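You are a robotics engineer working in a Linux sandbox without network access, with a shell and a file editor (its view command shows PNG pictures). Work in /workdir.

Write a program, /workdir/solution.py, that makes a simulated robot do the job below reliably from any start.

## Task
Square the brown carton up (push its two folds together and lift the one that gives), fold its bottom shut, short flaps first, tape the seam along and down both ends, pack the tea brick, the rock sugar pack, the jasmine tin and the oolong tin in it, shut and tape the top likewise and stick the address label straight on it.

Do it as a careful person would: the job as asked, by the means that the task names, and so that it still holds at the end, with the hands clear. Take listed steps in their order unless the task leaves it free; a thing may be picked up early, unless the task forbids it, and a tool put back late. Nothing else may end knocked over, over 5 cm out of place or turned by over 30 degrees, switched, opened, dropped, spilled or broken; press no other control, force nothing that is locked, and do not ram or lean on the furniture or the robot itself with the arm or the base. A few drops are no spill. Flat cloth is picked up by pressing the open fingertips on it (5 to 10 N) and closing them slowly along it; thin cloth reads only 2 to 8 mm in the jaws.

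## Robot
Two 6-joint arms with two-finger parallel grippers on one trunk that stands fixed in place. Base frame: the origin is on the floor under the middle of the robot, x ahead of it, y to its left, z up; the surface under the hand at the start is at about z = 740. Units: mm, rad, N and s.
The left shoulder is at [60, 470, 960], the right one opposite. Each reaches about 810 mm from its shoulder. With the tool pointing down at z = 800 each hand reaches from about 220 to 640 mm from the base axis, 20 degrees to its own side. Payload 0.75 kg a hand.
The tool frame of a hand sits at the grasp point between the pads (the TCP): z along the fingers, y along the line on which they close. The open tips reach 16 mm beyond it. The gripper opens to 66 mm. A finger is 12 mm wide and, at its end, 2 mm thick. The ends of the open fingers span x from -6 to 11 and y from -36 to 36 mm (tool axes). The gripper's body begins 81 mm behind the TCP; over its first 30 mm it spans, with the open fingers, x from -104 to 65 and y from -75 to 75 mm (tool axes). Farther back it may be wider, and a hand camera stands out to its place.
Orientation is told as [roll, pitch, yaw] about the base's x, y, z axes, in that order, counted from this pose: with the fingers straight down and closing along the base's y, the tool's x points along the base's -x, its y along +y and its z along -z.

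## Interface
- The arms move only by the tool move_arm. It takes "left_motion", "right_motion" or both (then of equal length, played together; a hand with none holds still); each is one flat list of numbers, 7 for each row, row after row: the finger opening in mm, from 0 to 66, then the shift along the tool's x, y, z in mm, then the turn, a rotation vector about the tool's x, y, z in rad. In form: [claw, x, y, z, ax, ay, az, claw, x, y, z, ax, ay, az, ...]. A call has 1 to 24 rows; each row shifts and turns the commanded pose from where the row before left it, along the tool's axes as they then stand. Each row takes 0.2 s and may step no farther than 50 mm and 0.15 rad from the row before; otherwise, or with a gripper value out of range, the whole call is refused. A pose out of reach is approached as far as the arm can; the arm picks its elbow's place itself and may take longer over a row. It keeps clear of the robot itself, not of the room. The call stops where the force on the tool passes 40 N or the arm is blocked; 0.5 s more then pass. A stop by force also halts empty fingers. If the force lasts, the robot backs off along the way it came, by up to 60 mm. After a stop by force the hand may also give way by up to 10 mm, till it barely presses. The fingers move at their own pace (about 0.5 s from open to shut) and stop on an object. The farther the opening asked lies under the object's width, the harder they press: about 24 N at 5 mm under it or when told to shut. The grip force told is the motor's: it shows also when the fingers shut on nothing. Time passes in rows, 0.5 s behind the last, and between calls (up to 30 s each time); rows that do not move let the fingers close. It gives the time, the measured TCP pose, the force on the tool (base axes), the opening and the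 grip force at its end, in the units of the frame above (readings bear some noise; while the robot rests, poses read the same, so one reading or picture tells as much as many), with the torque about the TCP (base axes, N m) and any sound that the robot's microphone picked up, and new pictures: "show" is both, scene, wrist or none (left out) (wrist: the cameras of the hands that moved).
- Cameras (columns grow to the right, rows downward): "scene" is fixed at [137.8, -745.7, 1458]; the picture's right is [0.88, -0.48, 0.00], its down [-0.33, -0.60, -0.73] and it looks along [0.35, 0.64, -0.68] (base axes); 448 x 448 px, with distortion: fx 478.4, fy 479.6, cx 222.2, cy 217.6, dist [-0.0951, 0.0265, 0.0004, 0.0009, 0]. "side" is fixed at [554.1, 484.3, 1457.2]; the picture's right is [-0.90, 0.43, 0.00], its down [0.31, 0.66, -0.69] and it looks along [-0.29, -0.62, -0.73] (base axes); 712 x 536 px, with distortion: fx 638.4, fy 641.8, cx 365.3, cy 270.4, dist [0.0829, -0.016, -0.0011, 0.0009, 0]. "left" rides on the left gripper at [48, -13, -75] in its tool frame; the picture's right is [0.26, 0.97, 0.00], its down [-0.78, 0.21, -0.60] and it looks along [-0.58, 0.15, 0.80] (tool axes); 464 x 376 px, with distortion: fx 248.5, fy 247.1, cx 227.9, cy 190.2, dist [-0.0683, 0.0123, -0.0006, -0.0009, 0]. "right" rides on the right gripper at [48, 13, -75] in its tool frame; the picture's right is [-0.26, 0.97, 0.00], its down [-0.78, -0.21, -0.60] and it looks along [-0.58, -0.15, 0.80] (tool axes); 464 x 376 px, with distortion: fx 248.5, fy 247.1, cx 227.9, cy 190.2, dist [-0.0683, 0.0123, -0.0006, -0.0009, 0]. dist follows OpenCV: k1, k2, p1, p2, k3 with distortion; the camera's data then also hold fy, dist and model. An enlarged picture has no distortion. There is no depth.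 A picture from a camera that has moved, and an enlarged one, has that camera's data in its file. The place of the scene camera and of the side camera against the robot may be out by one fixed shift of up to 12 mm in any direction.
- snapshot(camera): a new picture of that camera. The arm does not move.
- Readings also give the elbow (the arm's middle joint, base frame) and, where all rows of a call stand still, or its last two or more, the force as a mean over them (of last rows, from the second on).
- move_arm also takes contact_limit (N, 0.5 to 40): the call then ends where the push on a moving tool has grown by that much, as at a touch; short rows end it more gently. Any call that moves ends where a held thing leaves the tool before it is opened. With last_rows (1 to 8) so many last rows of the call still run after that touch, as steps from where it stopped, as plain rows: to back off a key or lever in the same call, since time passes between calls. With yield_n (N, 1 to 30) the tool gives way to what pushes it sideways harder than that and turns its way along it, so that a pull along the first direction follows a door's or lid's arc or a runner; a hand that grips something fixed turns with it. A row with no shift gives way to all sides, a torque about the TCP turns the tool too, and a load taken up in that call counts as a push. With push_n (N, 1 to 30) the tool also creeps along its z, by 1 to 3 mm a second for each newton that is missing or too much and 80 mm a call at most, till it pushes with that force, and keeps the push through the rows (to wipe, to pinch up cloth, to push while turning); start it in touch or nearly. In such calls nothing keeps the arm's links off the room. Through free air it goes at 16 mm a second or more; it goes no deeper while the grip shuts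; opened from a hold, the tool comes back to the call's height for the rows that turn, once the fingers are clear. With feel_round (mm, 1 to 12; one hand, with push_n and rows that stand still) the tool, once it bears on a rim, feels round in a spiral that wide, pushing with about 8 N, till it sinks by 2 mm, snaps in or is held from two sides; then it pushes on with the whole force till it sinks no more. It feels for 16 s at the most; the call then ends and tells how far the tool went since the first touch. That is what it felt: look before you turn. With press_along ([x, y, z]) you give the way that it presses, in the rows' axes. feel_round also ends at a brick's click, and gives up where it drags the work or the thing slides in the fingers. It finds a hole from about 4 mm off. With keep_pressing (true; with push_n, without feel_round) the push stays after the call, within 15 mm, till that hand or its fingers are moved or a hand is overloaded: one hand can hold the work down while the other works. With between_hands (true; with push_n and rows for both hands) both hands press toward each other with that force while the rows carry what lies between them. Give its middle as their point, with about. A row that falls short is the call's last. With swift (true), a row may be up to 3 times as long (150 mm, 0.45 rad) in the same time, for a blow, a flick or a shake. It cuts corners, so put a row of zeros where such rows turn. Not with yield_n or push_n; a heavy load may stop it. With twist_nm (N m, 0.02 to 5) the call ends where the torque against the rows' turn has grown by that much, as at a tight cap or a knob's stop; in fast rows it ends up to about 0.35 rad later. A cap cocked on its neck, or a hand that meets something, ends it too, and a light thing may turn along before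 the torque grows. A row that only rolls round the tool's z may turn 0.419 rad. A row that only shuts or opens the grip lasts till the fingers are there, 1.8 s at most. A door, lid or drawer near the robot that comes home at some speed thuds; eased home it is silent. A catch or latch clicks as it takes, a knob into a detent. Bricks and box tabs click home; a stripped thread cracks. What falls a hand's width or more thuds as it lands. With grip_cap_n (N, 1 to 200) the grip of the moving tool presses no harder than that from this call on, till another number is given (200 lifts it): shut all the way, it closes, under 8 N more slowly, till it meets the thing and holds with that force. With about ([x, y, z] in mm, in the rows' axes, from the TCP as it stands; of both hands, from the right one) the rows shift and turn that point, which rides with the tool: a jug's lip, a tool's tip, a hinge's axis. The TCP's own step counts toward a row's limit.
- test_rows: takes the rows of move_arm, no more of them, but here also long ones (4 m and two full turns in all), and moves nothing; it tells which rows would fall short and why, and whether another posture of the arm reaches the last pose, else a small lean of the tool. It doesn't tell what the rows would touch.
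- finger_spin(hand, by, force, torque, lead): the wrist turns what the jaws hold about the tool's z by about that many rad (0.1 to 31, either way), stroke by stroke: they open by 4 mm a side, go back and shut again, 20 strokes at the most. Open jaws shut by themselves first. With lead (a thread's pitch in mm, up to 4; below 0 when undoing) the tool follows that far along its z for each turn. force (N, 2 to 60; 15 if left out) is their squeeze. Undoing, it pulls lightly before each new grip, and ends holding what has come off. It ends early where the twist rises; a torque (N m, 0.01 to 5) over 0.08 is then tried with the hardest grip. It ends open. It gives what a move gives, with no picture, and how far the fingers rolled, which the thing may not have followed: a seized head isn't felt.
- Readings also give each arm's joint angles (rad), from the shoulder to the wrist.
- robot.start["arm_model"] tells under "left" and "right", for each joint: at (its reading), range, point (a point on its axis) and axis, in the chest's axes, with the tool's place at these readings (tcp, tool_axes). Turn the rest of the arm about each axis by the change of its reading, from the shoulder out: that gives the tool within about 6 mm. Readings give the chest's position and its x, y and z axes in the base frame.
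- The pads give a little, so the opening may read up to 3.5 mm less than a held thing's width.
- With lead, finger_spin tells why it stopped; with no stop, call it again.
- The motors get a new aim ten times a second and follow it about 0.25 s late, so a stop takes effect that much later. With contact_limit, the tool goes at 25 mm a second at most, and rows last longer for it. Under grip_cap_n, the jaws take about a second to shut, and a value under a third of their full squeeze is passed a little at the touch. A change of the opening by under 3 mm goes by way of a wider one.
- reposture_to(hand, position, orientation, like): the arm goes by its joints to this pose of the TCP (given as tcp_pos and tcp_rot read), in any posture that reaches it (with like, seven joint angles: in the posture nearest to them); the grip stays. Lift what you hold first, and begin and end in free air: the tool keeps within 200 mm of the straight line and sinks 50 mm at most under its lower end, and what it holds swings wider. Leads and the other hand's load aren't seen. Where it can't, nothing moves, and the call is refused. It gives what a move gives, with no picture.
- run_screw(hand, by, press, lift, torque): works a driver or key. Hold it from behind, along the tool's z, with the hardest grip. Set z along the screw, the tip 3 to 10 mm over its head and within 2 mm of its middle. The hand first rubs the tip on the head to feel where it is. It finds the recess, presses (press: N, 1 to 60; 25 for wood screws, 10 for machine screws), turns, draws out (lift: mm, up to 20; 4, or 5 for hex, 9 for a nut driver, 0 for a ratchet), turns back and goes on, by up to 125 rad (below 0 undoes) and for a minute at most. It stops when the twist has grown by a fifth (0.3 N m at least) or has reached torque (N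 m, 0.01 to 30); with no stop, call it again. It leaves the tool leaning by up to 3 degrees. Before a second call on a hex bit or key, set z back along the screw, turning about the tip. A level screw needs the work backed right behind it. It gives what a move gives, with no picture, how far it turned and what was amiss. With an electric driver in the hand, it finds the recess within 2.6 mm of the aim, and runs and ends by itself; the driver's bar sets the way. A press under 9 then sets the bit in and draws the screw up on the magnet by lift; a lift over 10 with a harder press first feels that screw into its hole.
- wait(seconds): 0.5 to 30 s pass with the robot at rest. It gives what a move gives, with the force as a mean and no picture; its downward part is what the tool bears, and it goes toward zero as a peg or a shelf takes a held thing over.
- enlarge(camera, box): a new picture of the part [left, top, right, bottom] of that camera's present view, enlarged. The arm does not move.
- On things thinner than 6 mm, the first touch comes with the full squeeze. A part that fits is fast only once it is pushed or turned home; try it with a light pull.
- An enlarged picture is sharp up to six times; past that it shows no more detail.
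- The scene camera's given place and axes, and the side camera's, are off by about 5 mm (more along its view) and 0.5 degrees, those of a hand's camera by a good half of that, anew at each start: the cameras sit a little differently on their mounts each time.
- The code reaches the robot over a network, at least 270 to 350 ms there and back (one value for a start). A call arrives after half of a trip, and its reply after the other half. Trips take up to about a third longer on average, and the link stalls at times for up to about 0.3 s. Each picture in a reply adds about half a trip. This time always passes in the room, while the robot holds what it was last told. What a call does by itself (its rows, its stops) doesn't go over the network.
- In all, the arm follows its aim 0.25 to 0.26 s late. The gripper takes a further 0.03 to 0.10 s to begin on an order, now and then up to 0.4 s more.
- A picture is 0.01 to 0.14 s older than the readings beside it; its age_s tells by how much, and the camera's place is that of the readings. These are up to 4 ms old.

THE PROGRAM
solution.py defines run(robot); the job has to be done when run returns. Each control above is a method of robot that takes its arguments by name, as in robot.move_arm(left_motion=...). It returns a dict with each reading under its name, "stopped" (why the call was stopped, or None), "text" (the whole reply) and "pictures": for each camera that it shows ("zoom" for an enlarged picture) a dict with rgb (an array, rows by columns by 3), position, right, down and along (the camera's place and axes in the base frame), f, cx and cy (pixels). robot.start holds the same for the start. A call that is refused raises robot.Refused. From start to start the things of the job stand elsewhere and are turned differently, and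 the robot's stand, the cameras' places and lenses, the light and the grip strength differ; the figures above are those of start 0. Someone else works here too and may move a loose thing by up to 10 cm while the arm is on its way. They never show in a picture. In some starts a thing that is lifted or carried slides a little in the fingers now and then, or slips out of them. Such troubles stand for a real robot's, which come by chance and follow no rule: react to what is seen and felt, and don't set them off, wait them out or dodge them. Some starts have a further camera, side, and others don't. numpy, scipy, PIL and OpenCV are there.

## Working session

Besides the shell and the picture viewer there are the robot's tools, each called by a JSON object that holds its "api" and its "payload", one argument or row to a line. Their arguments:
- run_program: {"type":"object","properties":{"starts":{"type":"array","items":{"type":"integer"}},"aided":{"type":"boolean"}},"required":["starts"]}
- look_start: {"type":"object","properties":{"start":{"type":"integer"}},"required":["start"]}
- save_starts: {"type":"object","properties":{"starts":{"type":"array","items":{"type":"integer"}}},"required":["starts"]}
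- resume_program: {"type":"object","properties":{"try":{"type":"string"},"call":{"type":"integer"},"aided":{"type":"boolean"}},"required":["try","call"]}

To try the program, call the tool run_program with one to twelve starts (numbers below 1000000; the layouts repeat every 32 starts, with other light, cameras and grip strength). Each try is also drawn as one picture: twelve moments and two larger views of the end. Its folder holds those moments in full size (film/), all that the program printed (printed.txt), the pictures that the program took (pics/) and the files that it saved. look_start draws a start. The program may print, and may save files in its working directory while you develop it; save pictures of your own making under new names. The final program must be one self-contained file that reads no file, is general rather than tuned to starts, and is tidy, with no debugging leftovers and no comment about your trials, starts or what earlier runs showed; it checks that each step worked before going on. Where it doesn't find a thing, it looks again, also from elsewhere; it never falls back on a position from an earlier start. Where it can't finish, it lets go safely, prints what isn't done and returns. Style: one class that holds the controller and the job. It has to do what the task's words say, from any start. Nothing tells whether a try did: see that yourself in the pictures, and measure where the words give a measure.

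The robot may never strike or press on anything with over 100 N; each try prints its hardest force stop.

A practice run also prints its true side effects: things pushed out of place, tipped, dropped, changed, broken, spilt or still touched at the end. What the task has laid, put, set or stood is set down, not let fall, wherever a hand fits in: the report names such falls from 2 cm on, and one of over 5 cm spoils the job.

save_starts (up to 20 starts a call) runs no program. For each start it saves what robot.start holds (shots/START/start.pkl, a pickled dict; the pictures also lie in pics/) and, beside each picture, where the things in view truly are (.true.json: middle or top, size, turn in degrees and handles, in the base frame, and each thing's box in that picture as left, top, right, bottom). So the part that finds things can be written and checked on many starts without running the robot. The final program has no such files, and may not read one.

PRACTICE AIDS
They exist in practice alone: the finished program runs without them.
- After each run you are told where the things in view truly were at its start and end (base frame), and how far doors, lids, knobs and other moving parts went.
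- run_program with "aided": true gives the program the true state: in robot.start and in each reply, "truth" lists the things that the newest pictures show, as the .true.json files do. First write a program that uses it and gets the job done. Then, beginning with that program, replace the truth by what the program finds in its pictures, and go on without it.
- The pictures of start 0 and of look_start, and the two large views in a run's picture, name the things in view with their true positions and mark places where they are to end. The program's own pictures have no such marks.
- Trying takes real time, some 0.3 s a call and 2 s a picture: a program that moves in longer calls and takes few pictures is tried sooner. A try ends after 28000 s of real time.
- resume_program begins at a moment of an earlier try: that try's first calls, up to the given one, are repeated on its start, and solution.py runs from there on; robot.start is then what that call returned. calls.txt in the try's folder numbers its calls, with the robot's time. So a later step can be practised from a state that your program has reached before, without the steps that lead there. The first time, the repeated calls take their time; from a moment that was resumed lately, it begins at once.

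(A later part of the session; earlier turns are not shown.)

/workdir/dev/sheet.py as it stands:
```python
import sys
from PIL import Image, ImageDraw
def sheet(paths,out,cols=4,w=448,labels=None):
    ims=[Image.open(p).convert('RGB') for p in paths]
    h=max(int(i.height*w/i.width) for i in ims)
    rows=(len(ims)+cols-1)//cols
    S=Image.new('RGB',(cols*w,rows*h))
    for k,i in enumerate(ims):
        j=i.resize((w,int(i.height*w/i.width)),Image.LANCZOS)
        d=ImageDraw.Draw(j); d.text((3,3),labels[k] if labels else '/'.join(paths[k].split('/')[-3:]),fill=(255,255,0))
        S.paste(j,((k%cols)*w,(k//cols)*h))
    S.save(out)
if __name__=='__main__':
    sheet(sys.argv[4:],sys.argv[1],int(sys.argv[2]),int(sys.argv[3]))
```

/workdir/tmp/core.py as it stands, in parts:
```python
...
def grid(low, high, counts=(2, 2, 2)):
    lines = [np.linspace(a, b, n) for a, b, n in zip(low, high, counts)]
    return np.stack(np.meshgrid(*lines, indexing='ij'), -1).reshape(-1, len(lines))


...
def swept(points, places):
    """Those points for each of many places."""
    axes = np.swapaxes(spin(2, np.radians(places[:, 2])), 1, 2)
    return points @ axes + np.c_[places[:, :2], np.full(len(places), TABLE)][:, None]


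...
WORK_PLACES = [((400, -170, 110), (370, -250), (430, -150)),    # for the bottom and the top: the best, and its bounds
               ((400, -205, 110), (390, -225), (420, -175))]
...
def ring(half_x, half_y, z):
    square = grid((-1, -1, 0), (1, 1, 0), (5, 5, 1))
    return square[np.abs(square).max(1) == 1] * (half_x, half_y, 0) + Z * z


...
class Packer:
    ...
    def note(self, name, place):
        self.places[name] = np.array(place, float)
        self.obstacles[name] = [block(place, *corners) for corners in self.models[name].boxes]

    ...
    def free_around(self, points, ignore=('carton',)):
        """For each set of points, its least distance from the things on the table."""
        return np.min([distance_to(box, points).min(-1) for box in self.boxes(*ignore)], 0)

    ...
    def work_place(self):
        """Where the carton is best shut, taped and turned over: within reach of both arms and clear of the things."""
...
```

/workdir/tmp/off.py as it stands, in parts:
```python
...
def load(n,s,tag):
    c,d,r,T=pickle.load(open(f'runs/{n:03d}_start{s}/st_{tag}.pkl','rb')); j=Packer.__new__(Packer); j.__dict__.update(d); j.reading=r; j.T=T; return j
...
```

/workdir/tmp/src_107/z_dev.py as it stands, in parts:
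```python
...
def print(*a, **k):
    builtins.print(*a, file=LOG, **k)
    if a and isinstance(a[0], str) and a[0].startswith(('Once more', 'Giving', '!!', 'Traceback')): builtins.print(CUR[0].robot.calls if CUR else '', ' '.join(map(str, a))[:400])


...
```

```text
truly, at the start (base frame, mm): brown carton middle [445.0, -93.0, 742.0], turned -94.0 degrees; tea brick middle [476.0, 274.0, 753.0], turned -180.0 degrees; brown carton inside top [400.0, -90.0, 823.0], turned -94.0 degrees; rock sugar pack middle [491.0, 138.0, 758.0], turned -105.0 degrees; jasmine tin middle [333.0, 107.0, 760.0], turned -166.0 degrees; oolong tin middle [323.0, 239.0, 760.0], turned 93.0 degrees; address label middle [583.0, 160.0, 815.0], turned -90.0 degrees; brown carton left bottom flap middle [359.0, -57.0, 748.0], turned to 0.0 degrees (shut 90.0, open 0.0); brown carton front bottom flap middle [353.0, -87.0, 742.0], turned to 0.0 degrees (shut 90.0, open 0.0); brown carton left wall middle [447.0, -63.0, 748.0], turned to 2.0 degrees (shut 90.0, open 0.0); brown carton back bottom flap middle [343.0, -246.0, 751.0], turned to 0.0 degrees (shut 90.0, open 0.0); brown carton back wall middle [434.0, -252.0, 751.0], turned to 178.0 degrees (shut 90.0, open 0.0); brown carton right wall middle [432.0, -283.0, 745.0], turned to 2.0 degrees (shut 90.0, open 0.0); brown carton left top flap middle [534.0, -68.0, 748.0], turned to 0.0 degrees (shut 90.0, open 0.0); brown carton front top flap middle [536.0, -99.0, 742.0], turned to 0.0 degrees (shut 90.0, open 0.0); brown carton back top flap middle [525.0, -258.0, 751.0], turned to 0.0 degrees (shut 90.0, open 0.0)
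truly, at the end (base frame, mm): brown carton middle [478.0, -178.0, 792.0], turned -70.0 degrees; address label middle [435.0, -195.0, 845.0], turned -161.0 degrees; brown carton right top flap middle [426.0, -272.0, 839.0], turned to 90.0 degrees (shut 90.0, open 0.0); brown carton back top flap middle [362.0, -218.0, 843.0], turned to 89.9 degrees (shut 90.0, open 0.0); brown carton back wall middle [324.0, -232.0, 792.0], turned to 89.5 degrees (shut 90.0, open 0.0); brown carton right wall middle [439.0, -310.0, 792.0], turned to 90.5 degrees (shut 90.0, open 0.0); brown carton front top flap middle [440.0, -192.0, 843.0], turned to 90.3 degrees (shut 90.0, open 0.0); brown carton left top flap middle [377.0, -138.0, 839.0], turned to 90.0 degrees (shut 90.0, open 0.0); red tape gun middle [451.0, -494.0, 769.0], turned 9.0 degrees; brown carton left wall middle [363.0, -100.0, 792.0], turned to 90.5 degrees (shut 90.0, open 0.0); label feeder middle [616.0, 160.0, 777.0], turned -90.0 degrees
truly, parts that move: brown carton left bottom flap turns from 90 (shut) to 0 (open) degrees: 0 at the start, 0 to 114.8 on the way, 89.7 at the end; brown carton front bottom flap turns from 90 (shut) to 0 (open) degrees: 0 at the start, 0 to 90.3 on the way, 90 at the end; brown carton left wall turns from 90 (shut) to 0 (open) degrees: 2 at the start, 2 to 135 on the way, 90.5 at the end; brown carton back bottom flap turns from 90 (shut) to 0 (open) degrees: 0 at the start, -3.3 to 90.3 on the way, 90 at the end; brown carton back wall turns from 90 (shut) to 0 (open) degrees: 178 at the start, 45 to 178 on the way, 89.5 at the end; brown carton right wall turns from 90 (shut) to 0 (open) degrees: 2 at the start, 2 to 135 on the way, 90.5 at the end; brown carton left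 top flap turns from 90 (shut) to 0 (open) degrees: 0 at the start, 0 to 117.4 on the way, 90 at the end; brown carton front top flap turns from 90 (shut) to 0 (open) degrees: 0 at the start, -2.7 to 90.3 on the way, 90.3 at the end
Once more, as the fold did not come up.
The carton is packed, taped and labelled.

start 85: the program ran to its end; ended at 1481 s after 698 calls; force stops 0; side effects: none; picture: runs/110_start85/film.png
truly, at the start (base frame, mm): tea brick middle [480.0, 113.0, 753.0], turned -174.0 degrees; brown carton inside top [379.0, -122.0, 823.0], turned -83.0 degrees; rock sugar pack middle [523.0, 218.0, 758.0], turned -26.0 degrees; jasmine tin middle [414.0, 288.0, 760.0], turned 9.0 degrees; oolong tin middle [353.0, 187.0, 760.0], turned -69.0 degrees; address label middle [639.0, 155.0, 815.0], turned -59.0 degrees; brown carton left bottom flap middle [333.0, -97.0, 748.0], turned to 0.0 degrees (shut 90.0, open 0.0); brown carton front bottom flap middle [333.0, -128.0, 742.0], turned to 0.0 degrees (shut 90.0, open 0.0); label feeder middle [667.0, 172.0, 777.0], turned -59.0 degrees; brown carton left wall middle [420.0, -86.0, 748.0], turned to 2.0 degrees (shut 90.0, open 0.0); brown carton back bottom flap middle [353.0, -286.0, 751.0], turned to 0.0 degrees (shut 90.0, open 0.0); brown carton left top flap middle [507.0, -75.0, 748.0], turned to 0.0 degrees (shut 90.0, open 0.0); brown carton front top flap middle [514.0, -104.0, 742.0], turned to 0.0 degrees (shut 90.0, open 0.0); brown carton back wall middle [444.0, -275.0, 751.0], turned to 178.0 degrees (shut 90.0, open 0.0); brown carton right bottom flap middle [361.0, -316.0, 745.0], turned to -0.0 degrees (shut 90.0, open 0.0); brown carton right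 wall middle [448.0, -305.0, 745.0], turned to 2.0 degrees (shut 90.0, open 0.0)
truly, at the end (base frame, mm): brown carton middle [484.0, -182.0, 792.0], turned -70.0 degrees; address label middle [442.0, -196.0, 845.0], turned -160.0 degrees; brown carton back top flap middle [369.0, -224.0, 843.0], turned to 89.9 degrees (shut 90.0, open 0.0); brown carton right top flap middle [431.0, -277.0, 839.0], turned to 90.0 degrees (shut 90.0, open 0.0); brown carton back wall middle [330.0, -238.0, 792.0], turned to 90.4 degrees (shut 90.0, open 0.0); brown carton right wall middle [445.0, -316.0, 792.0], turned to 89.6 degrees (shut 90.0, open 0.0); brown carton front top flap middle [446.0, -196.0, 843.0], turned to 90.3 degrees (shut 90.0, open 0.0); brown carton left top flap middle [384.0, -143.0, 839.0], turned to 90.0 degrees (shut 90.0, open 0.0); brown carton left wall middle [370.0, -105.0, 792.0], turned to 89.6 degrees (shut 90.0, open 0.0); red tape gun middle [503.0, -481.0, 769.0], turned -5.0 degrees
truly, parts that move: brown carton left bottom flap turns from 90 (shut) to 0 (open) degrees: 0 at the start, 0 to 117 on the way, 89.7 at the end; brown carton front bottom flap turns from 90 (shut) to 0 (open) degrees: 0 at the start, -2.1 to 90.3 on the way, 90 at the end; brown carton left wall turns from 90 (shut) to 0 (open) degrees: 2 at the start, 2 to 135 on the way, 89.6 at the end; brown carton back bottom flap turns from 90 (shut) to 0 (open) degrees: 0 at the start, -3.1 to 90.3 on the way, 90 at the end; brown carton left top flap turns from 90 (shut) to 0 (open) degrees: 0 at the start, 0 to 114.9 on the way, 90 at the end; brown carton front top flap turns from 90 (shut) to 0 (open) degrees: 0 at the start, -3.6 to 90.3 on the way, 90.3 at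 the end; brown carton back wall turns from 90 (shut) to 0 (open) degrees: 178 at the start, 45 to 178 on the way, 90.4 at the end; brown carton right bottom flap turns from 90 (shut) to 0 (open) degrees: -0 at the start, -0 to 105.8 on the way, 89.7 at the end
The carton is packed, taped and labelled.

start 87: the program ran to its end; ended at 348 s after 150 calls; force stops 0; side effects: none; picture: runs/110_start87/film.png
truly, at the start (base frame, mm): brown carton middle [420.0, -190.0, 742.0], turned -90.0 degrees; tea brick middle [431.0, 46.0, 753.0], turned -104.0 degrees; brown carton inside top [375.0, -190.0, 823.0], turned -90.0 degrees; rock sugar pack middle [350.0, 126.0, 758.0], turned -78.0 degrees; jasmine tin middle [329.0, -5.0, 760.0], turned 87.0 degrees; oolong tin middle [605.0, -52.0, 760.0], turned -176.0 degrees; address label middle [583.0, 60.0, 815.0], turned -90.0 degrees; brown carton back wall middle [420.0, -350.0, 751.0], turned to 178.0 degrees (shut 90.0, open 0.0); brown carton right wall middle [420.0, -380.0, 745.0], turned to 2.0 degrees (shut 90.0, open 0.0); brown carton back top flap middle [511.0, -350.0, 751.0], turned to 0.0 degrees (shut 90.0, open 0.0); brown carton back bottom flap middle [329.0, -350.0, 751.0], turned to 0.0 degrees (shut 90.0, open 0.0); brown carton right top flap middle [507.0, -380.0, 745.0], turned to -0.0 degrees (shut 90.0, open 0.0); brown carton right bottom flap middle [333.0, -380.0, 745.0], turned to -0.0 degrees (shut 90.0, open 0.0); brown carton left wall middle [420.0, -160.0, 748.0], turned to 2.0 degrees (shut 90.0, open 0.0); brown carton front top flap middle [511.0, -190.0, 742.0], turned to 0.0 degrees (shut 90.0, open 0.0); brown carton front bottom flap middle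 [329.0, -190.0, 742.0], turned to 0.0 degrees (shut 90.0, open 0.0)
truly, at the end (base frame, mm): brown carton middle [311.0, -177.0, 867.0], turned -71.0 degrees; tea brick middle [431.0, 46.0, 753.0], turned -104.0 degrees; brown carton inside top [375.0, -155.0, 931.0], turned -71.0 degrees; rock sugar pack middle [350.0, 126.0, 758.0], turned -78.0 degrees; jasmine tin middle [329.0, -5.0, 760.0], turned 87.0 degrees; oolong tin middle [481.0, -26.0, 760.0], turned 118.0 degrees; address label middle [583.0, 60.0, 815.0], turned -90.0 degrees; brown carton right bottom flap middle [401.0, -266.0, 972.0], turned to -0.0 degrees (shut 90.0, open 0.0); brown carton left bottom flap middle [330.0, -54.0, 972.0], turned to 0.3 degrees (shut 90.0, open 0.0); brown carton front bottom flap middle [289.0, -184.0, 956.0], turned to 0.1 degrees (shut 90.0, open 0.0); brown carton right wall middle [422.0, -259.0, 888.0], turned to 88.9 degrees (shut 90.0, open 0.0); brown carton left wall middle [351.0, -47.0, 888.0], turned to 88.9 degrees (shut 90.0, open 0.0); brown carton back bottom flap middle [441.0, -136.0, 997.0], turned to -1.4 degrees (shut 90.0, open 0.0); brown carton right top flap middle [442.0, -252.0, 803.0], turned to -0.0 degrees (shut 90.0, open 0.0); brown carton left top flap middle [371.0, -40.0, 803.0], turned to 0.0 degrees (shut 90.0, open 0.0); brown carton back wall middle [462.0, -129.0, 908.0], turned to 91.1 degrees (shut 90.0, open 0.0)
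truly, parts that move: brown carton back wall turns from 90 (shut) to 0 (open) degrees: 178 at the start, 45 to 178 on the way, 91.1 at the end; brown carton right wall turns from 90 (shut) to 0 (open) degrees: 2 at the start, 2 to 135 on the way, 88.9 at the end; brown carton back top flap turns from 90 (shut) to 0 (open) degrees: 0 at the start, 0 to 0 on the way, -0 at the end; brown carton back bottom flap turns from 90 (shut) to 0 (open) degrees: 0 at the start, -5.4 to 0 on the way, -1.4 at the end; brown carton right top flap turns from 90 (shut) to 0 (open) degrees: -0 at the start, -0 to -0 on the way, -0 at the end; brown carton right bottom flap turns from 90 (shut) to 0 (open) degrees: -0 at the start, -0 to -0 on the way, -0 at the end; brown carton left wall turns from 90 (shut) to 0 (open) degrees: 2 at the start, 2 to 135 on the way, 88.9 at the end; brown carton front top flap turns from 90 (shut) to 0 (open) degrees: 0 at the start, 0 to 0.1 on the way, 0.1 at the end
Once more, as the right hand is held up.
Once more, as the carton does not look as it should.
Once more, as the carton does not look as it should.
Giving up, as the carton does not look as it should. Not done: standing it bottom up, shutting the bottom, taping the bottom, tipping the carton over, standing it upright, packing the goods, shutting the top, taping the top, sticking the label on, clearing the hands away.

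start 97: the program ran to its end; ended at 1415 s after 677 calls; force stops 0; side effects: none; picture: runs/110_start97/film.png
truly, at the start (base frame, mm): brown carton middle [474.0, -174.0, 742.0], turned -78.0 degrees; tea brick middle [422.0, 230.0, 753.0], turned -153.0 degrees; brown carton inside top [431.0, -184.0, 823.0], turned -78.0 degrees; rock sugar pack middle [436.0, 127.0, 758.0], turned 81.0 degrees; jasmine tin middle [324.0, 6.0, 760.0], turned 132.0 degrees; oolong tin middle [342.0, 131.0, 760.0], turned -93.0 degrees; address label middle [539.0, 207.0, 815.0], turned -60.0 degrees; brown carton front bottom flap middle [385.0, -194.0, 742.0], turned to 0.0 degrees (shut 90.0, open 0.0); brown carton left bottom flap middle [382.0, -163.0, 748.0], turned to 0.0 degrees (shut 90.0, open 0.0); brown carton back bottom flap middle [418.0, -350.0, 751.0], turned to 0.0 degrees (shut 90.0, open 0.0); brown carton left wall middle [468.0, -145.0, 748.0], turned to 2.0 degrees (shut 90.0, open 0.0); brown carton back wall middle [508.0, -331.0, 751.0], turned to 178.0 degrees (shut 90.0, open 0.0); brown carton right bottom flap middle [429.0, -378.0, 745.0], turned to -0.0 degrees (shut 90.0, open 0.0); brown carton right wall middle [514.0, -360.0, 745.0], turned to 2.0 degrees (shut 90.0, open 0.0); brown carton left top flap middle [553.0, -127.0, 748.0], turned to 0.0 degrees (shut 90.0, open 0.0); brown carton front top flap middle [563.0, -155.0, 742.0], turned to 0.0 degrees (shut 90.0, open 0.0)
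truly, at the end (base frame, mm): brown carton middle [480.0, -184.0, 792.0], turned -70.0 degrees; address label middle [439.0, -197.0, 845.0], turned -159.0 degrees; brown carton back top flap middle [364.0, -226.0, 843.0], turned to 89.9 degrees (shut 90.0, open 0.0); brown carton right top flap middle [427.0, -279.0, 839.0], turned to 89.8 degrees (shut 90.0, open 0.0); brown carton back wall middle [326.0, -239.0, 792.0], turned to 90.2 degrees (shut 90.0, open 0.0); brown carton right wall middle [441.0, -317.0, 792.0], turned to 89.8 degrees (shut 90.0, open 0.0); brown carton front top flap middle [441.0, -198.0, 843.0], turned to 90.1 degrees (shut 90.0, open 0.0); brown carton left top flap middle [379.0, -145.0, 839.0], turned to 89.8 degrees (shut 90.0, open 0.0); red tape gun middle [442.0, -536.0, 769.0], turned 7.0 degrees; brown carton left wall middle [365.0, -106.0, 792.0], turned to 89.8 degrees (shut 90.0, open 0.0); label feeder middle [568.0, 223.0, 777.0], turned -60.0 degrees
truly, parts that move: brown carton front bottom flap turns from 90 (shut) to 0 (open) degrees: 0 at the start, 0 to 90.3 on the way, 90 at the end; brown carton left bottom flap turns from 90 (shut) to 0 (open) degrees: 0 at the start, 0 to 118.9 on the way, 89.7 at the end; brown carton back bottom flap turns from 90 (shut) to 0 (open) degrees: 0 at the start, -1.7 to 90.3 on the way, 90.1 at the end; brown carton left wall turns from 90 (shut) to 0 (open) degrees: 2 at the start, 2 to 135 on the way, 89.8 at the end; brown carton back wall turns from 90 (shut) to 0 (open) degrees: 178 at the start, 45 to 178 on the way, 90.2 at the end; brown carton right bottom flap turns from 90 (shut) to 0 (open) degrees: -0 at the start, -0 to 103.8 on the way, 89.7 at the end; brown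 carton right wall turns from 90 (shut) to 0 (open) degrees: 2 at the start, 2 to 135 on the way, 89.8 at the end; brown carton left top flap turns from 90 (shut) to 0 (open) degrees: 0 at the start, 0 to 115 on the way, 89.8 at the end
The carton is packed, taped and labelled.

start 118: the program ran to its end; ended at 1532 s after 719 calls; force stops 0; side effects: none; picture: runs/110_start118/film.png
truly, at the start (base frame, mm): brown carton middle [329.0, -190.0, 742.0], turned -9.0 degrees; tea brick middle [380.0, 278.0, 753.0], turned -147.0 degrees; brown carton inside top [322.0, -234.0, 823.0], turned -9.0 degrees; rock sugar pack middle [387.0, 172.0, 758.0], turned 82.0 degrees; jasmine tin middle [383.0, 66.0, 760.0], turned 44.0 degrees; oolong tin middle [537.0, 34.0, 760.0], turned -167.0 degrees; address label middle [514.0, 262.0, 815.0], turned -89.0 degrees; brown carton left wall middle [300.0, -185.0, 748.0], turned to 2.0 degrees (shut 90.0, open 0.0); brown carton back wall middle [487.0, -216.0, 751.0], turned to 178.0 degrees (shut 90.0, open 0.0); brown carton left top flap middle [314.0, -99.0, 748.0], turned to 0.0 degrees (shut 90.0, open 0.0); brown carton front top flap middle [344.0, -100.0, 742.0], turned to 0.0 degrees (shut 90.0, open 0.0); brown carton left bottom flap middle [286.0, -271.0, 748.0], turned to 0.0 degrees (shut 90.0, open 0.0); brown carton front bottom flap middle [315.0, -280.0, 742.0], turned to 0.0 degrees (shut 90.0, open 0.0); brown carton back top flap middle [502.0, -125.0, 751.0], turned to 0.0 degrees (shut 90.0, open 0.0); brown carton back bottom flap middle [472.0, -306.0, 751.0], turned to 0.0 degrees (shut 90.0, open 0.0); brown carton right wall middle [517.0, -220.0, 745.0], turned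 to 2.0 degrees (shut 90.0, open 0.0)
truly, at the end (base frame, mm): brown carton middle [478.0, -183.0, 792.0], turned -71.0 degrees; address label middle [436.0, -198.0, 845.0], turned -161.0 degrees; brown carton back top flap middle [362.0, -224.0, 843.0], turned to 89.9 degrees (shut 90.0, open 0.0); brown carton right top flap middle [424.0, -277.0, 839.0], turned to 89.8 degrees (shut 90.0, open 0.0); brown carton back wall middle [323.0, -237.0, 792.0], turned to 90.0 degrees (shut 90.0, open 0.0); brown carton right wall middle [437.0, -316.0, 792.0], turned to 90.0 degrees (shut 90.0, open 0.0); brown carton front top flap middle [439.0, -197.0, 843.0], turned to 90.1 degrees (shut 90.0, open 0.0); brown carton left top flap middle [377.0, -143.0, 839.0], turned to 89.8 degrees (shut 90.0, open 0.0); red tape gun middle [484.0, -495.0, 769.0], turned 0.0 degrees; brown carton left wall middle [364.0, -105.0, 792.0], turned to 90.0 degrees (shut 90.0, open 0.0); label feeder middle [547.0, 262.0, 777.0], turned -89.0 degrees
truly, parts that move: brown carton left wall turns from 90 (shut) to 0 (open) degrees: 2 at the start, 2 to 135 on the way, 90 at the end; brown carton back wall turns from 90 (shut) to 0 (open) degrees: 178 at the start, 45 to 178 on the way, 90 at the end; brown carton left top flap turns from 90 (shut) to 0 (open) degrees: 0 at the start, 0 to 121 on the way, 89.8 at the end; brown carton front top flap turns from 90 (shut) to 0 (open) degrees: 0 at the start, -2.5 to 90.3 on the way, 90.1 at the end; brown carton left bottom flap turns from 90 (shut) to 0 (open) degrees: 0 at the start, 0 to 119.1 on the way, 89.7 at the end; brown carton front bottom flap turns from 90 (shut) to 0 (open) degrees: 0 at the start, -0.3 to 90.3 on the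 way, 90 at the end; brown carton back top flap turns from 90 (shut) to 0 (open) degrees: 0 at the start, 0 to 90.3 on the way, 89.9 at the end; brown carton back bottom flap turns from 90 (shut) to 0 (open) degrees: 0 at the start, -2.1 to 90.3 on the way, 90 at the end
The carton is packed, taped and labelled.

start 99: the program ran to its end; ended at 1575 s after 761 calls; force stops 0; side effects: none; picture: runs/110_start99/film.png
truly, at the start (base frame, mm): brown carton middle [470.0, -90.0, 742.0], turned -90.0 degrees; tea brick middle [472.0, 83.0, 753.0], turned -73.0 degrees; brown carton inside top [425.0, -90.0, 823.0], turned -90.0 degrees; rock sugar pack middle [514.0, 300.0, 758.0], turned 166.0 degrees; jasmine tin middle [347.0, 98.0, 760.0], turned -3.0 degrees; oolong tin middle [474.0, 212.0, 760.0], turned 18.0 degrees; address label middle [652.0, 158.0, 815.0], turned -117.0 degrees; brown carton left bottom flap middle [383.0, -60.0, 748.0], turned to 0.0 degrees (shut 90.0, open 0.0); brown carton front bottom flap middle [379.0, -90.0, 742.0], turned to 0.0 degrees (shut 90.0, open 0.0); brown carton back bottom flap middle [379.0, -250.0, 751.0], turned to 0.0 degrees (shut 90.0, open 0.0); brown carton left wall middle [470.0, -60.0, 748.0], turned to 2.0 degrees (shut 90.0, open 0.0); brown carton right bottom flap middle [383.0, -280.0, 745.0], turned to -0.0 degrees (shut 90.0, open 0.0); brown carton back wall middle [470.0, -250.0, 751.0], turned to 178.0 degrees (shut 90.0, open 0.0); brown carton right wall middle [470.0, -280.0, 745.0], turned to 2.0 degrees (shut 90.0, open 0.0); brown carton left top flap middle [557.0, -60.0, 748.0], turned to 0.0 degrees (shut 90.0, open 0.0); brown carton front top flap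 middle [561.0, -90.0, 742.0], turned to 0.0 degrees (shut 90.0, open 0.0)
truly, at the end (base frame, mm): brown carton middle [488.0, -179.0, 792.0], turned -70.0 degrees; address label middle [449.0, -197.0, 845.0], turned -159.0 degrees; brown carton back top flap middle [372.0, -222.0, 843.0], turned to 89.9 degrees (shut 90.0, open 0.0); brown carton right top flap middle [436.0, -274.0, 839.0], turned to 89.9 degrees (shut 90.0, open 0.0); brown carton back wall middle [334.0, -236.0, 792.0], turned to 90.2 degrees (shut 90.0, open 0.0); brown carton right wall middle [450.0, -312.0, 792.0], turned to 89.8 degrees (shut 90.0, open 0.0); brown carton front top flap middle [449.0, -193.0, 843.0], turned to 90.2 degrees (shut 90.0, open 0.0); brown carton left top flap middle [386.0, -141.0, 839.0], turned to 89.9 degrees (shut 90.0, open 0.0); brown carton left wall middle [372.0, -103.0, 792.0], turned to 89.8 degrees (shut 90.0, open 0.0); red tape gun middle [550.0, -495.0, 769.0], turned 37.0 degrees
truly, parts that move: brown carton left bottom flap turns from 90 (shut) to 0 (open) degrees: 0 at the start, 0 to 118.9 on the way, 89.7 at the end; brown carton front bottom flap turns from 90 (shut) to 0 (open) degrees: 0 at the start, -0.1 to 90.3 on the way, 90 at the end; brown carton back bottom flap turns from 90 (shut) to 0 (open) degrees: 0 at the start, -2.7 to 90.3 on the way, 90.1 at the end; brown carton left wall turns from 90 (shut) to 0 (open) degrees: 2 at the start, 2 to 135 on the way, 89.8 at the end; brown carton right bottom flap turns from 90 (shut) to 0 (open) degrees: -0 at the start, -0 to 103 on the way, 89.7 at the end; brown carton back wall turns from 90 (shut) to 0 (open) degrees: 178 at the start, 45 to 178 on the way, 90.2 at the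 end; brown carton right wall turns from 90 (shut) to 0 (open) degrees: 2 at the start, 2 to 135 on the way, 89.8 at the end; brown carton left top flap turns from 90 (shut) to 0 (open) degrees: 0 at the start, 0 to 117.7 on the way, 89.9 at the end
Once more, as the left hand is held up.
The carton is packed, taped and labelled.
```

```bash
cd /workdir; ls runs/110_start87/pics | grep png | tr '\n' ' '; grep -n "WORK_PLACES =\|FLAT_PLACE =" -A2 src/*.py; grep -n "true-seen\|carry\|slide" runs/107_start55/log.txt | head -20 | cut -c1-200
```

```text
000_left.png 000_right.png 000_scene.png 000_side.png 006_scene.png 007_right.png 008_left.png 009_side.png 010_left.png 012_left.png 013_left.png 015_left.png 016_left.png 018_left.png 020_left.png 021_left.png 023_left.png 026_right.png 028_right.png 030_right.png 031_right.png 035_right.png 036_right.png 038_right.png 039_right.png 041_right.png 044_left.png 046_left.png 047_right.png 048_scene.png 049_side.png 052_scene.png 053_side.png 054_left.png 059_right.png 084_left.png 085_right.png 086_scene.png 095_left.png 096_right.png 097_scene.png 128_left.png 129_right.png 130_scene.png 131_side.png 132_left.png 133_right.png 134_scene.png 135_side.png 148_left.png 149_right.png 150_scene.png 151_side.png 152_right.png 158_left.png 159_right.png 160_scene.png 161_side.png 162_right.png 168_left.png 169_right.png 170_scene.png 171_side.png 172_right.png src/a_base.py:171:FLAT_PLACE = np.array([390.0, -250, -84])
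src/a_base.py:172:WORK_PLACES = [((400, -170, 110), (370, -250), (430, -150)),    # for the bottom and the top: the best, and its bounds
src/a_base.py-173-               ((400, -205, 110), (390, -225), (420, -175))]
src/a_base.py-174-DOWN, TIP = np.diag([-1.0, 1, -1]), np.array([2.5, 0, 16])
12:   carry oolong tin 15.5 right 44 0 [420. -30.  70.]
41:98  seen [ 327.8 -238.4   97.2   -2.5    1.9   -0.4    2.3    0.1] agree 0.67 true-seen [1.9 0.8]
51:117  seen [ 421.7 -221.6  109.9   -1.5    0.4    0.    -0.4    1.5] agree 0.64 true-seen [ 3.5 -4.5]
91:159  seen [ 417.9 -217.6  108.2   -0.6   89.4   88.5   52.4   51.9] agree 0.65 true-seen [-1.2  1.1]
95:163  seen [ 417.8 -217.6  108.2   -0.6   90.8   89.    52.4   52. ] agree 0.64 true-seen [ 2.6 -2.9]
102:186  seen [ 417.4 -218.2  108.4   -0.6   90.9   89.3   52.8   53.2] agree 0.70 true-seen None
130:244  seen [ 419.6 -217.8  108.6   -0.4  116.3   88.1   90.    88.1] agree 0.71 true-seen [ 4.6 -2.8]
135:256  seen [ 419.4 -218.1  108.8   -0.3   92.5   87.9   90.3   85.8] agree 0.71 true-seen [ 2.4 -3.2]
153:272  seen [ 416.4 -225.5  108.     0.1    2.2   -0.5    3.     0.8] agree 0.71 true-seen [-0.4 -9.9]
159:285  seen [ 414.5 -224.3  109.8   -0.2    0.4    0.9    2.3    1. ] agree 0.64 true-seen [ 1.  -7.5]
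165:307  seen [ 414.1 -224.6  109.8   -0.2   -2.6    0.3    2.4    0.8] agree 0.66 true-seen [ 1.5 -3.2]
171:   carry rock sugar pack 16.0 left 20 0 [340. 100.  45.]
180:371  seen [ 414.2 -224.5  109.7   -0.4    0.5    0.1    2.5    0.7] agree 0.74 true-seen [ 2.4 -2.9]
189:401  seen [ 414.3 -224.5  109.9   -0.2    0.3    0.7    1.5    0.8] agree 0.75 true-seen [ 2.3 -3. ]
198:438  seen [ 414.1 -224.5  109.8   -0.3    0.3    0.2    1.8    0.8] agree 0.64 true-seen [ 2.2 -3. ]
207:460  seen [ 414.2 -224.   109.6   -0.1    0.4    0.4    1.9    0.7] agree 0.71 true-seen [ 2.4 -3. ]
247:504  seen [ 412.6 -222.8  109.6   -0.5   88.8   88.2   52.    54.1] agree 0.73 true-seen [ 0.8 -2. ]
251:508  seen [ 412.6 -222.8  109.6   -0.5   89.6   88.2   52.    54.3] agree 0.74 true-seen [ 2.4 -3.2]
258:538  seen [ 412.1 -223.1  109.7   -0.4   91.3   88.2   52.9   53.2] agree 0.79 true-seen [ 2.4 -3.2]
287:595  seen [ 413.4 -224.2  109.6   -0.4  112.9   91.4   88.1   94.7] agree 0.72 true-seen [ 3.4 -4.4]
```

View /workdir/runs/110_start87/film.png

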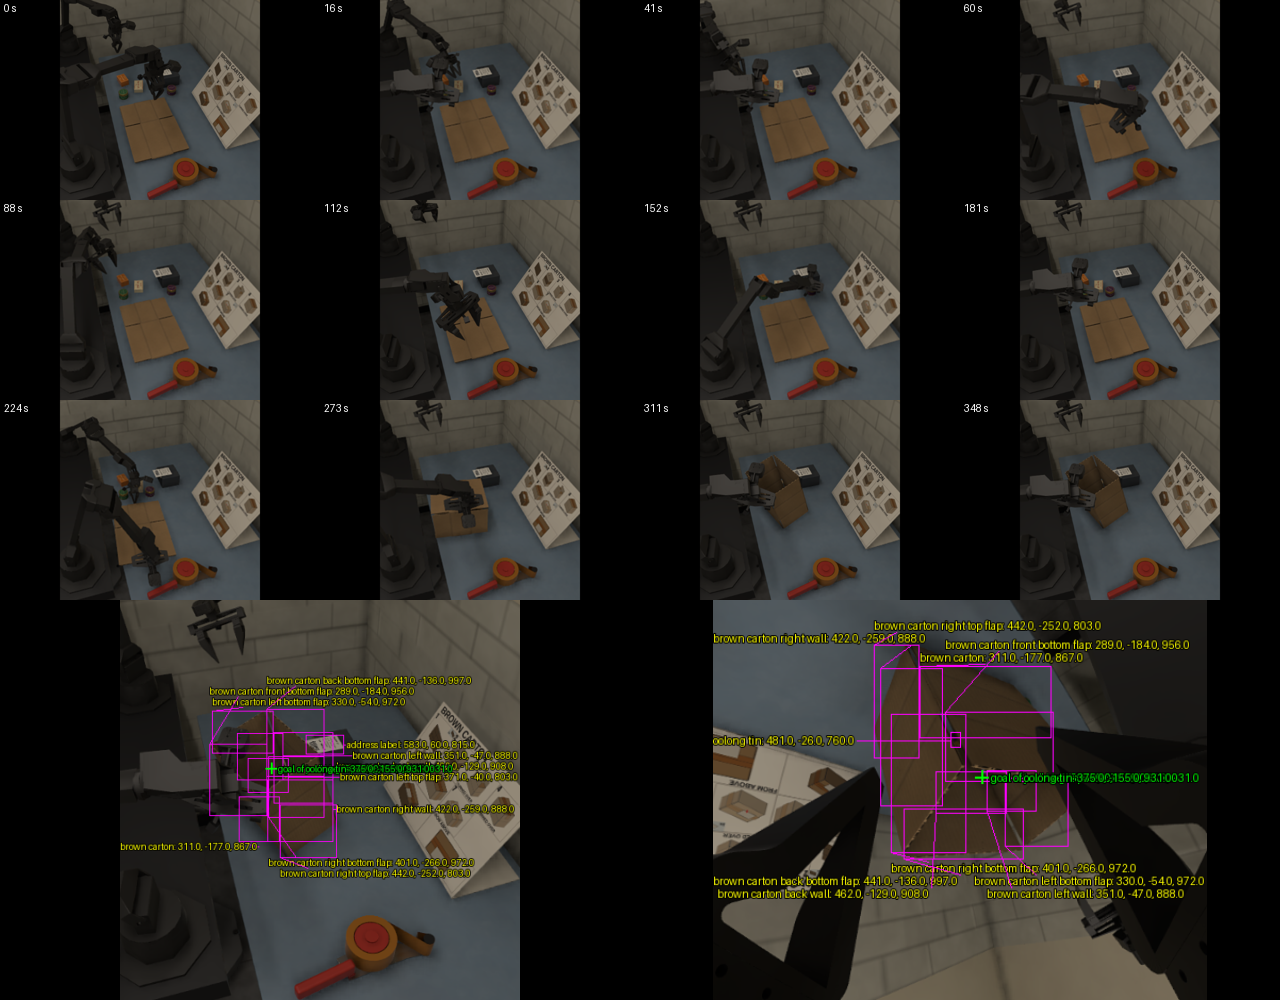

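```bash
cd /workdir && R=runs/110_start87/pics; python3 dev/sheet.py tmp/o.png 4 440 $R/{053_side,059_right,086_scene,097_scene,131_side,135_side,151_side,152_right}.png; grep -n "def distance_to" -A12 src/a_base.py; grep -n "def block" -A8 src/a_base.py; grep -n "def swept" -A8 src/a_base.py; sed -n 36,150p runs/110_start87/calls.txt | awk '{printf "%s:%s:%s ",$1,$2,substr($4,1,4)}'
```

```text
140:def distance_to(box, points):
141-    centre, axes, half = box
142-    out = np.abs((points - centre) @ axes) - half
143-    return np.linalg.norm(np.maximum(out, 0), axis=-1) + np.minimum(out.max(-1), 0)
144-
145-
146-def hidden(boxes, eyes, points):
147-    """Whether one of the boxes stands between each eye and each point."""
148-    behind = np.zeros(np.broadcast(eyes, points).shape[:-1], bool)
149-    for centre, axes, half in boxes:
150-        begin, line = (eyes - centre) @ axes, (points - eyes) @ axes + 1e-9
151-        ends = (-half - begin) / line, (half - begin) / line
152-        behind |= np.minimum(*ends).max(-1).clip(0) < np.maximum(*ends).min(-1).clip(None, 1)
134:def block(place, low, high):
135-    """An obstacle: the box between two corners, given in the axes of a thing at that place."""
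136-    low, high = np.array(low, float), np.array(high, float)
137-    return placed((low + high) / 2, place), turn(Z, place[2]), (high - low) / 2
138-
139-
140-def distance_to(box, points):
141-    centre, axes, half = box
142-    out = np.abs((points - centre) @ axes) - half
128:def swept(points, places):
129-    """Those points for each of many places."""
130-    axes = np.swapaxes(spin(2, np.radians(places[:, 2])), 1, 2)
131-    return points @ axes + np.c_[places[:, :2], np.full(len(places), TABLE)][:, None]
132-
133-
134-def block(place, low, high):
135-    """An obstacle: the box between two corners, given in the axes of a thing at that place."""
136-    low, high = np.array(low, float), np.array(high, float)
36:133.1:snap 37:133.6:snap 38:136.3:move 39:140.1:move 40:143.9:move 41:145.0:move 42:145.3:snap 43:146.8:move 44:147.8:move 45:148.9:move 46:149.9:move 47:151.6:move 48:152.6:move 49:153.7:move 50:154.8:move 51:155.8:move 52:157.8:move 53:159.5:move 54:163.5:move 55:165.3:move 56:166.8:move 57:168.0:move 58:169.0:move 59:170.4:move 60:171.4:move 61:173.1:move 62:174.9:move 63:179.8:move 64:180.1:snap 65:180.7:snap 66:181.2:snap 67:185.2:move 68:188.5:move 69:190.0:move 70:192.4:move 71:193.9:move 72:196.9:move 73:199.8:move 74:200.1:snap 75:200.6:snap 76:201.1:snap 77:205.7:move 78:210.9:move 79:212.3:move 80:213.5:move 81:214.9:move 82:216.7:move 83:218.4:move 84:219.5:move 85:220.5:move 86:221.6:move 87:223.6:move 88:225.8:move 89:228.3:move 90:230.9:move 91:233.2:move 92:237.1:move 93:240.7:move 94:244.2:move 95:247.4:move 96:258.3:wait 97:263.5:move 98:266.0:move 99:271.8:move 100:273.1:move 101:278.3:move 102:278.6:snap 103:279.2:snap 104:279.7:snap 105:280.2:snap 106:281.6:snap 107:282.1:snap 108:282.7:snap 109:283.2:snap 110:290.2:move 111:291.6:move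 112:292.7:move 113:293.7:move 114:295.2:move 115:296.6:move 116:301.5:move 117:302.5:repo 118:305.1:move 119:306.3:move 120:309.6:move 121:309.9:snap 122:310.4:snap 123:311.0:snap 124:311.5:snap 125:313.9:move 126:315.3:move 127:317.5:repo 128:319.6:move 129:320.8:move 130:322.3:move 131:322.6:snap 132:323.1:snap 133:323.6:snap 134:324.1:snap 135:326.6:move 136:328.0:move 137:330.2:repo 138:332.5:move 139:333.7:move 140:335.2:move 141:335.5:snap 142:336.0:snap 143:336.5:snap 144:337.0:snap 145:339.4:move 146:340.8:move 147:343.1:repo 148:345.1:move 149:346.4:move 150:347.9:move 
```

View /workdir/tmp/o.png

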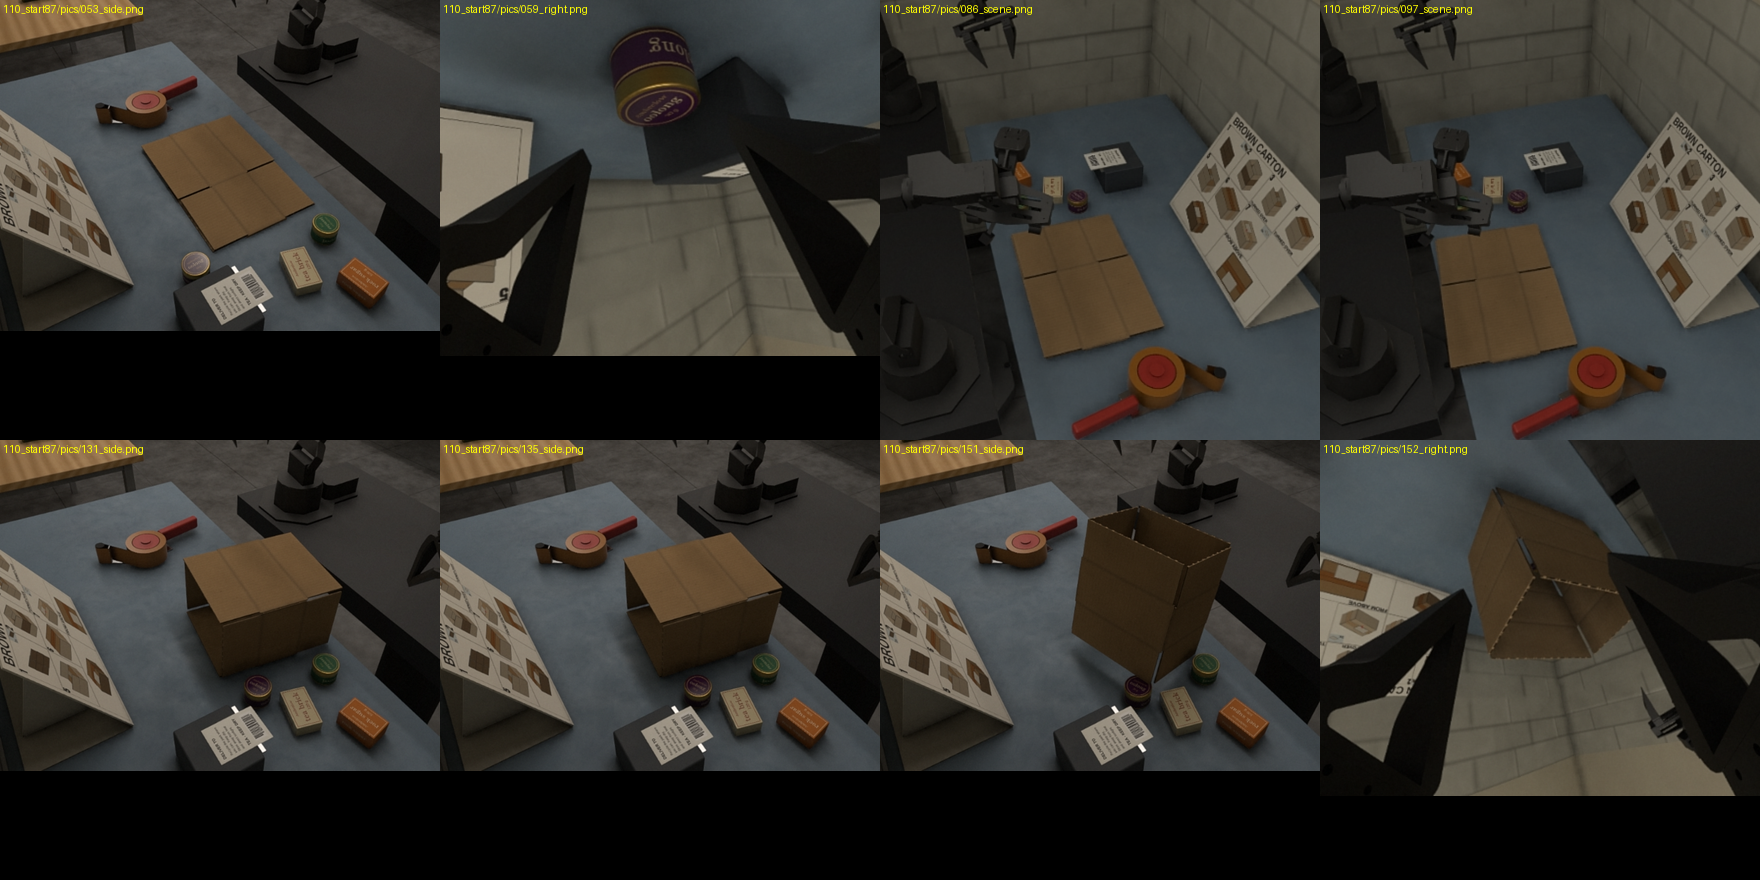

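```bash
cd /workdir && cat > tmp/w1.py <<'E'
from off import *
import glob
print(sorted(glob.glob('runs/107_start55/st_*')))
j=load(107,55,'2'); print({k:v for k,v in j.places.items()}, j.edge, j.carton)
for tin in ((480,-30,10),(480,-30,50),(420,-30,70)):
    j.note('oolong tin',tin); print(tin,j.work_place())
    body = np.vstack([ring(120, 90, 20), ring(120, 135, 60), grid((120, -90, 70), (190, 90, 70), (2, 5, 1))])
    best, low, high = WORK_PLACES[0]
    goals = grid((*low, best[2]), (*high, best[2]), (7, 11, 1))
    print(j.free_around(swept(body, goals)).reshape(7,11).round())
E
python3 tmp/w1.py; ls tmp/d1[4-9].py; head -30 tmp/d14.py; cat tmp/dry.py | head -60
```

```text
['runs/107_start55/st_0.pkl', 'runs/107_start55/st_1.pkl', 'runs/107_start55/st_10.pkl', 'runs/107_start55/st_11.pkl', 'runs/107_start55/st_12.pkl', 'runs/107_start55/st_2.pkl', 'runs/107_start55/st_3.pkl', 'runs/107_start55/st_4.pkl', 'runs/107_start55/st_5.pkl', 'runs/107_start55/st_6.pkl', 'runs/107_start55/st_7.pkl', 'runs/107_start55/st_8.pkl', 'runs/107_start55/st_9.pkl']
{'carton': array([ 328.1, -241.8,  101.3]), 'tape gun': array([ 359. , -619.4,   10.6]), 'board': array([ 716.6, -295.8,    0.3]), 'label': array([578. ,  61.8,   0.5]), 'tea brick': array([428.2,  47.8, 255.7]), 'rock sugar pack': array([347.5, 126.8, 101.6]), 'jasmine tin': array([327. ,  -2.5,  59.1]), 'oolong tin': array([420., -30.,  70.])} 235.0 namespace(lying=True, sealed=False, shear=5, flaps=[0, 0, 0, 0])
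(480, -30, 10) [ 390. -180.  110.]
[[ 36.  28.  22.  20.  20.  20.  20.  20.  19.  10.   2.]
 [ 37.  29.  23.  20.  20.  20.  20.  20.  18.   8.   1.]
 [ 38.  30.  24.  20.  20.  20.  20.  20.  18.  12.   4.]
 [ 40.  31.  25.  21.  15.  14.  12.  10.   8.   7.   3.]
 [ 39.  33.  26.  16.   7.   4.   2.   0.  -2.  -3.   1.]
 [ 33.  33.  26.  16.   6.  -4.  -8. -10. -11. -11.  -1.]
 [ 30.  30.  27.  18.   8.  -2. -12. -20. -20. -13.  -3.]]
(480, -30, 50) [ 380. -190.  110.]
[[ 36.  33.  28.  24.  21.  20.  20.  20.  19.  10.   2.]
 [ 35.  29.  24.  21.  20.  20.  20.  19.  18.   8.   1.]
 [ 31.  25.  21.  20.  20.  20.  15.   9.  11.  15.   9.]
 [ 31.  24.  20.  20.  20.  17.   9.   1.   3.  10.   7.]
 [ 33.  27.  23.  21.  18.  10.   3.  -5.  -4.   2.   2.]
 [ 31.  30.  27.  19.  12.   4.  -4. -11. -12.  -6.  -3.]
 [ 30.  30.  21.  13.   5.  -3. -10. -18. -20. -13.  -7.]]
(420, -30, 70) [ 420. -220.  110.]
[[ 30.  30.  28.  19.   9.   0.  -9. -19. -20. -16.  -7.]
 [ 30.  30.  25.  15.   6.  -3. -13. -20. -20. -13.  -4.]
 [ 30.  30.  22.  12.   3.  -5.  -9. -12. -15. -10.  -0.]
 [ 30.  30.  23.  14.   8.   4.   1.  -3.  -9. -10.  -7.]
 [ 30.  30.  28.  21.  17.  14.   6.  -3. -13. -19. -16.]
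 [ 30.  30.  30.  29.  21.  12.   3.  -7. -16. -20. -19.]
 [ 30.  30.  30.  28.  18.   8.  -1.  -9. -12. -16. -15.]]
tmp/d14.py
tmp/d15.py
tmp/d16.py
tmp/d17.py
tmp/d18.py
tmp/d19.py
from dry import *
class D(Dry):
    def opening(s,h): return s.models[s.cur].width-1 if getattr(s,'cur',0) else 3
    def pick(s,h,name,*a): s.cur=name; super().pick(h,name,*a); s.held={name}
    def in_carton(s): s.park("left"); [s.travel("right",q,WIDE) for q in spread_out(s.viewpoints("right", placed(Z * 25, s.places["carton"]), (320, 370, 420), (0, 8), margin=35),2)]; return set(GOODS)
    def look_from(s,h,g): s.travel(h,g,WIDE)
    def attempt(s,step,*a,tries=1): return step(*a)
def f(j):
    out=[]
    j.gather(); j.cur=0; j.held=set(); j.square_up(); j.stand_up(); j.fold_short_flaps(); j.fold_long_flaps()
    for off in ((70,-10,30),(-40,50,-20),(0,-80,0),(60,60,10)):
        j.park(); j.note_carton(j.homes['carton']+off)
        try: j.slide_carton(); out.append('ok')
        except Trouble as t: out.append(str(t)[4:12])
    j.park(); j.worst={}; j.note_carton(j.homes['carton']); j.tip_over(); j.stand_up(); j.pack(); j.cur=0; j.held=set()
    for off in ((70,-10,30),(-40,50,-20),(0,-80,0),(60,60,10)):
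        j.park(); j.note_carton(j.homes['carton']+off); w=dict(j.worst)
        try: j.slide_carton(); out.append('ok')
        except Trouble as t: out.append(str(t)[4:12])
        j.worst=w
    return ' '.join(out)+' relays %d'%sum('carry' in l or 'slide' in l for l in LOGS)
each(f,starts=range(0,32,3),cls=D,lim=0)
from off import *
import traceback
LAY2=pickle.load(open('tmp/lay2.pkl','rb'))
import core; core.print=lambda *a,**k: LOGS.append(' '.join(map(str,a)))
LOGS=[]
class Null:
    calls=0
    def __getattr__(s,k): return lambda *a,**k:None
class Dry(Packer):
    def __init__(s,n):
        s.arms={h:SimpleNamespace(offset=np.zeros(6),shift=np.zeros(3),gap=WIDE,load=EMPTY,goal=PARKED[h],trim=np.zeros(6),force=np.zeros(3),ordered=PARKED[h]) for h in HANDS}
        s.places,s.obstacles,s.sounds,s.homes,s.fallen,s.lane={}, {}, [], {}, set(), 4.0; s.models={k:m[0] for k,m in MODELS.items()}; s.robot=Null(); s.fixed=['scene']
        s.carton=SimpleNamespace(lying=True,sealed=False,shear=0.0,flaps=[0]*4); s.random=np.random.default_rng(0)
        P,s.edge=LAY2[n]; s.note_flat(P['carton'])
        for k in P:
            if k!='carton': s.note(k,P[k])
        s.homes=dict(s.places); s.worst={}; s.stage=''; s.held=set(); s.log=[]; s.setup()
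    def setup(s): pass
    def told_joints(s,h): return s.arms[h].goal-s.arms[h].offset
    def order(s,h,q,f): return q
    def play(s,tracks,**o):
        for h,t in tracks.items():
            a=s.arms[h]; Q=np.vstack([np.linspace(p,q,3)[1:] for p,q in zip([a.ordered]+list(t[:-1]),t)]); a.ordered=t[-1]
            c,r=s.spheres(h,Q); fn=sys._getframe(); names=[]
            while fn: names.append(fn.f_code.co_name); fn=fn.f_back
            st=[n for n in names if n not in('play','move','go','shift','grip','park','touch_down','grasp','look_at','look_from')]
            st=st[0] if st[0]!='travel' else 'travel/'+st[1]
            for k,b in list(s.obstacles.items())+[('body',ROBOT_BODY)]:
                if k!='carton' and k not in s.held:
                    d=min((distance_to(x,c)-r).min() for x in b); key=(st,h[0],k); s.worst[key]=min(s.worst.get(key,99),d)
            key=(st,h[0],'joint'); s.worst[key]=min(s.worst.get(key,99),(joint_room(Q-a.offset).min()+.1)*100)
            key=(st,h[0],'reach'); s.worst[key]=min(s.worst.get(key,99),(UPPER_ARM+FOREARM-np.linalg.norm(forward(h,Q)[3]-SHOULDER[h],axis=1)).min())
            key=(st,h[0],'base'); s.worst[key]=min(s.worst.get(key,99),np.linalg.norm((forward(h,Q)[3]-SHOULDER[h])[:,:2],axis=1).min()-175)
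        (c,r),(c2,r2)=[s.spheres(h,s.arms[h].goal) for h in HANDS]; key=(st,'','arms'); s.worst[key]=min(s.worst.get(key,99),(cdist(c,c2)-r[:,None]-r2).min())
    def settle(s,*a,**k): pass
    def opening(s,h): return 3
    def touch_down(s,h,pose,f): s.go(h,pose); return 0
    def see_flat(s): s.park(); return s.places['carton']
    def see_carton(s,hands=HANDS,states=()):
        if hands: s.park(*hands)
    def why(s,h,poses,gap=None,flipped=None):
        for p in poses:
            q,sl=s.solve(h,p[0],p[1],flipped); c,r=s.spheres(h,q,gap)
            D={k:min((distance_to(x,c)-r).min() for x in b) for k,b in list(s.obstacles.items())+[('body',ROBOT_BODY)]}; D['table']=(c[:,2]-r).min()-TABLE
            c2,r2=s.spheres(OTHER[h],s.arms[OTHER[h]].goal); D['other']=(cdist(c,c2)-r[:,None]-r2).min()
            print(p[0].round(),q.round(2).tolist(),'slack %.0f jr %.2f base %.0f'%(sl,joint_room(q),np.linalg.norm((forward(h,q)[3]-SHOULDER[h])[:2])),{k:round(v) for k,v in D.items() if v<25})
    def rep(s,*a): pass
    def shots(s): pass
    def gun_rep(s,*a): pass
    def true_place(s,*a): return ''
    def true_flat(s): return np.zeros(3)
    def see(s,n): return s.places[n]
    def see_again(s,n,v): return np.zeros(3)
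    def snap(s,*a): return []
    def reposture(s,h): s.arms[h].ordered=s.arms[h].goal
    def tr(s,*a): pass
    def show(s,lim=8): return '; '.join('%s %s %s %.0f'%(*k,v) for k,v in s.worst.items() if v<lim)
def each(f,starts=range(32),lim=8,cls=Dry):
    from multiprocessing import Pool
    global _one
```

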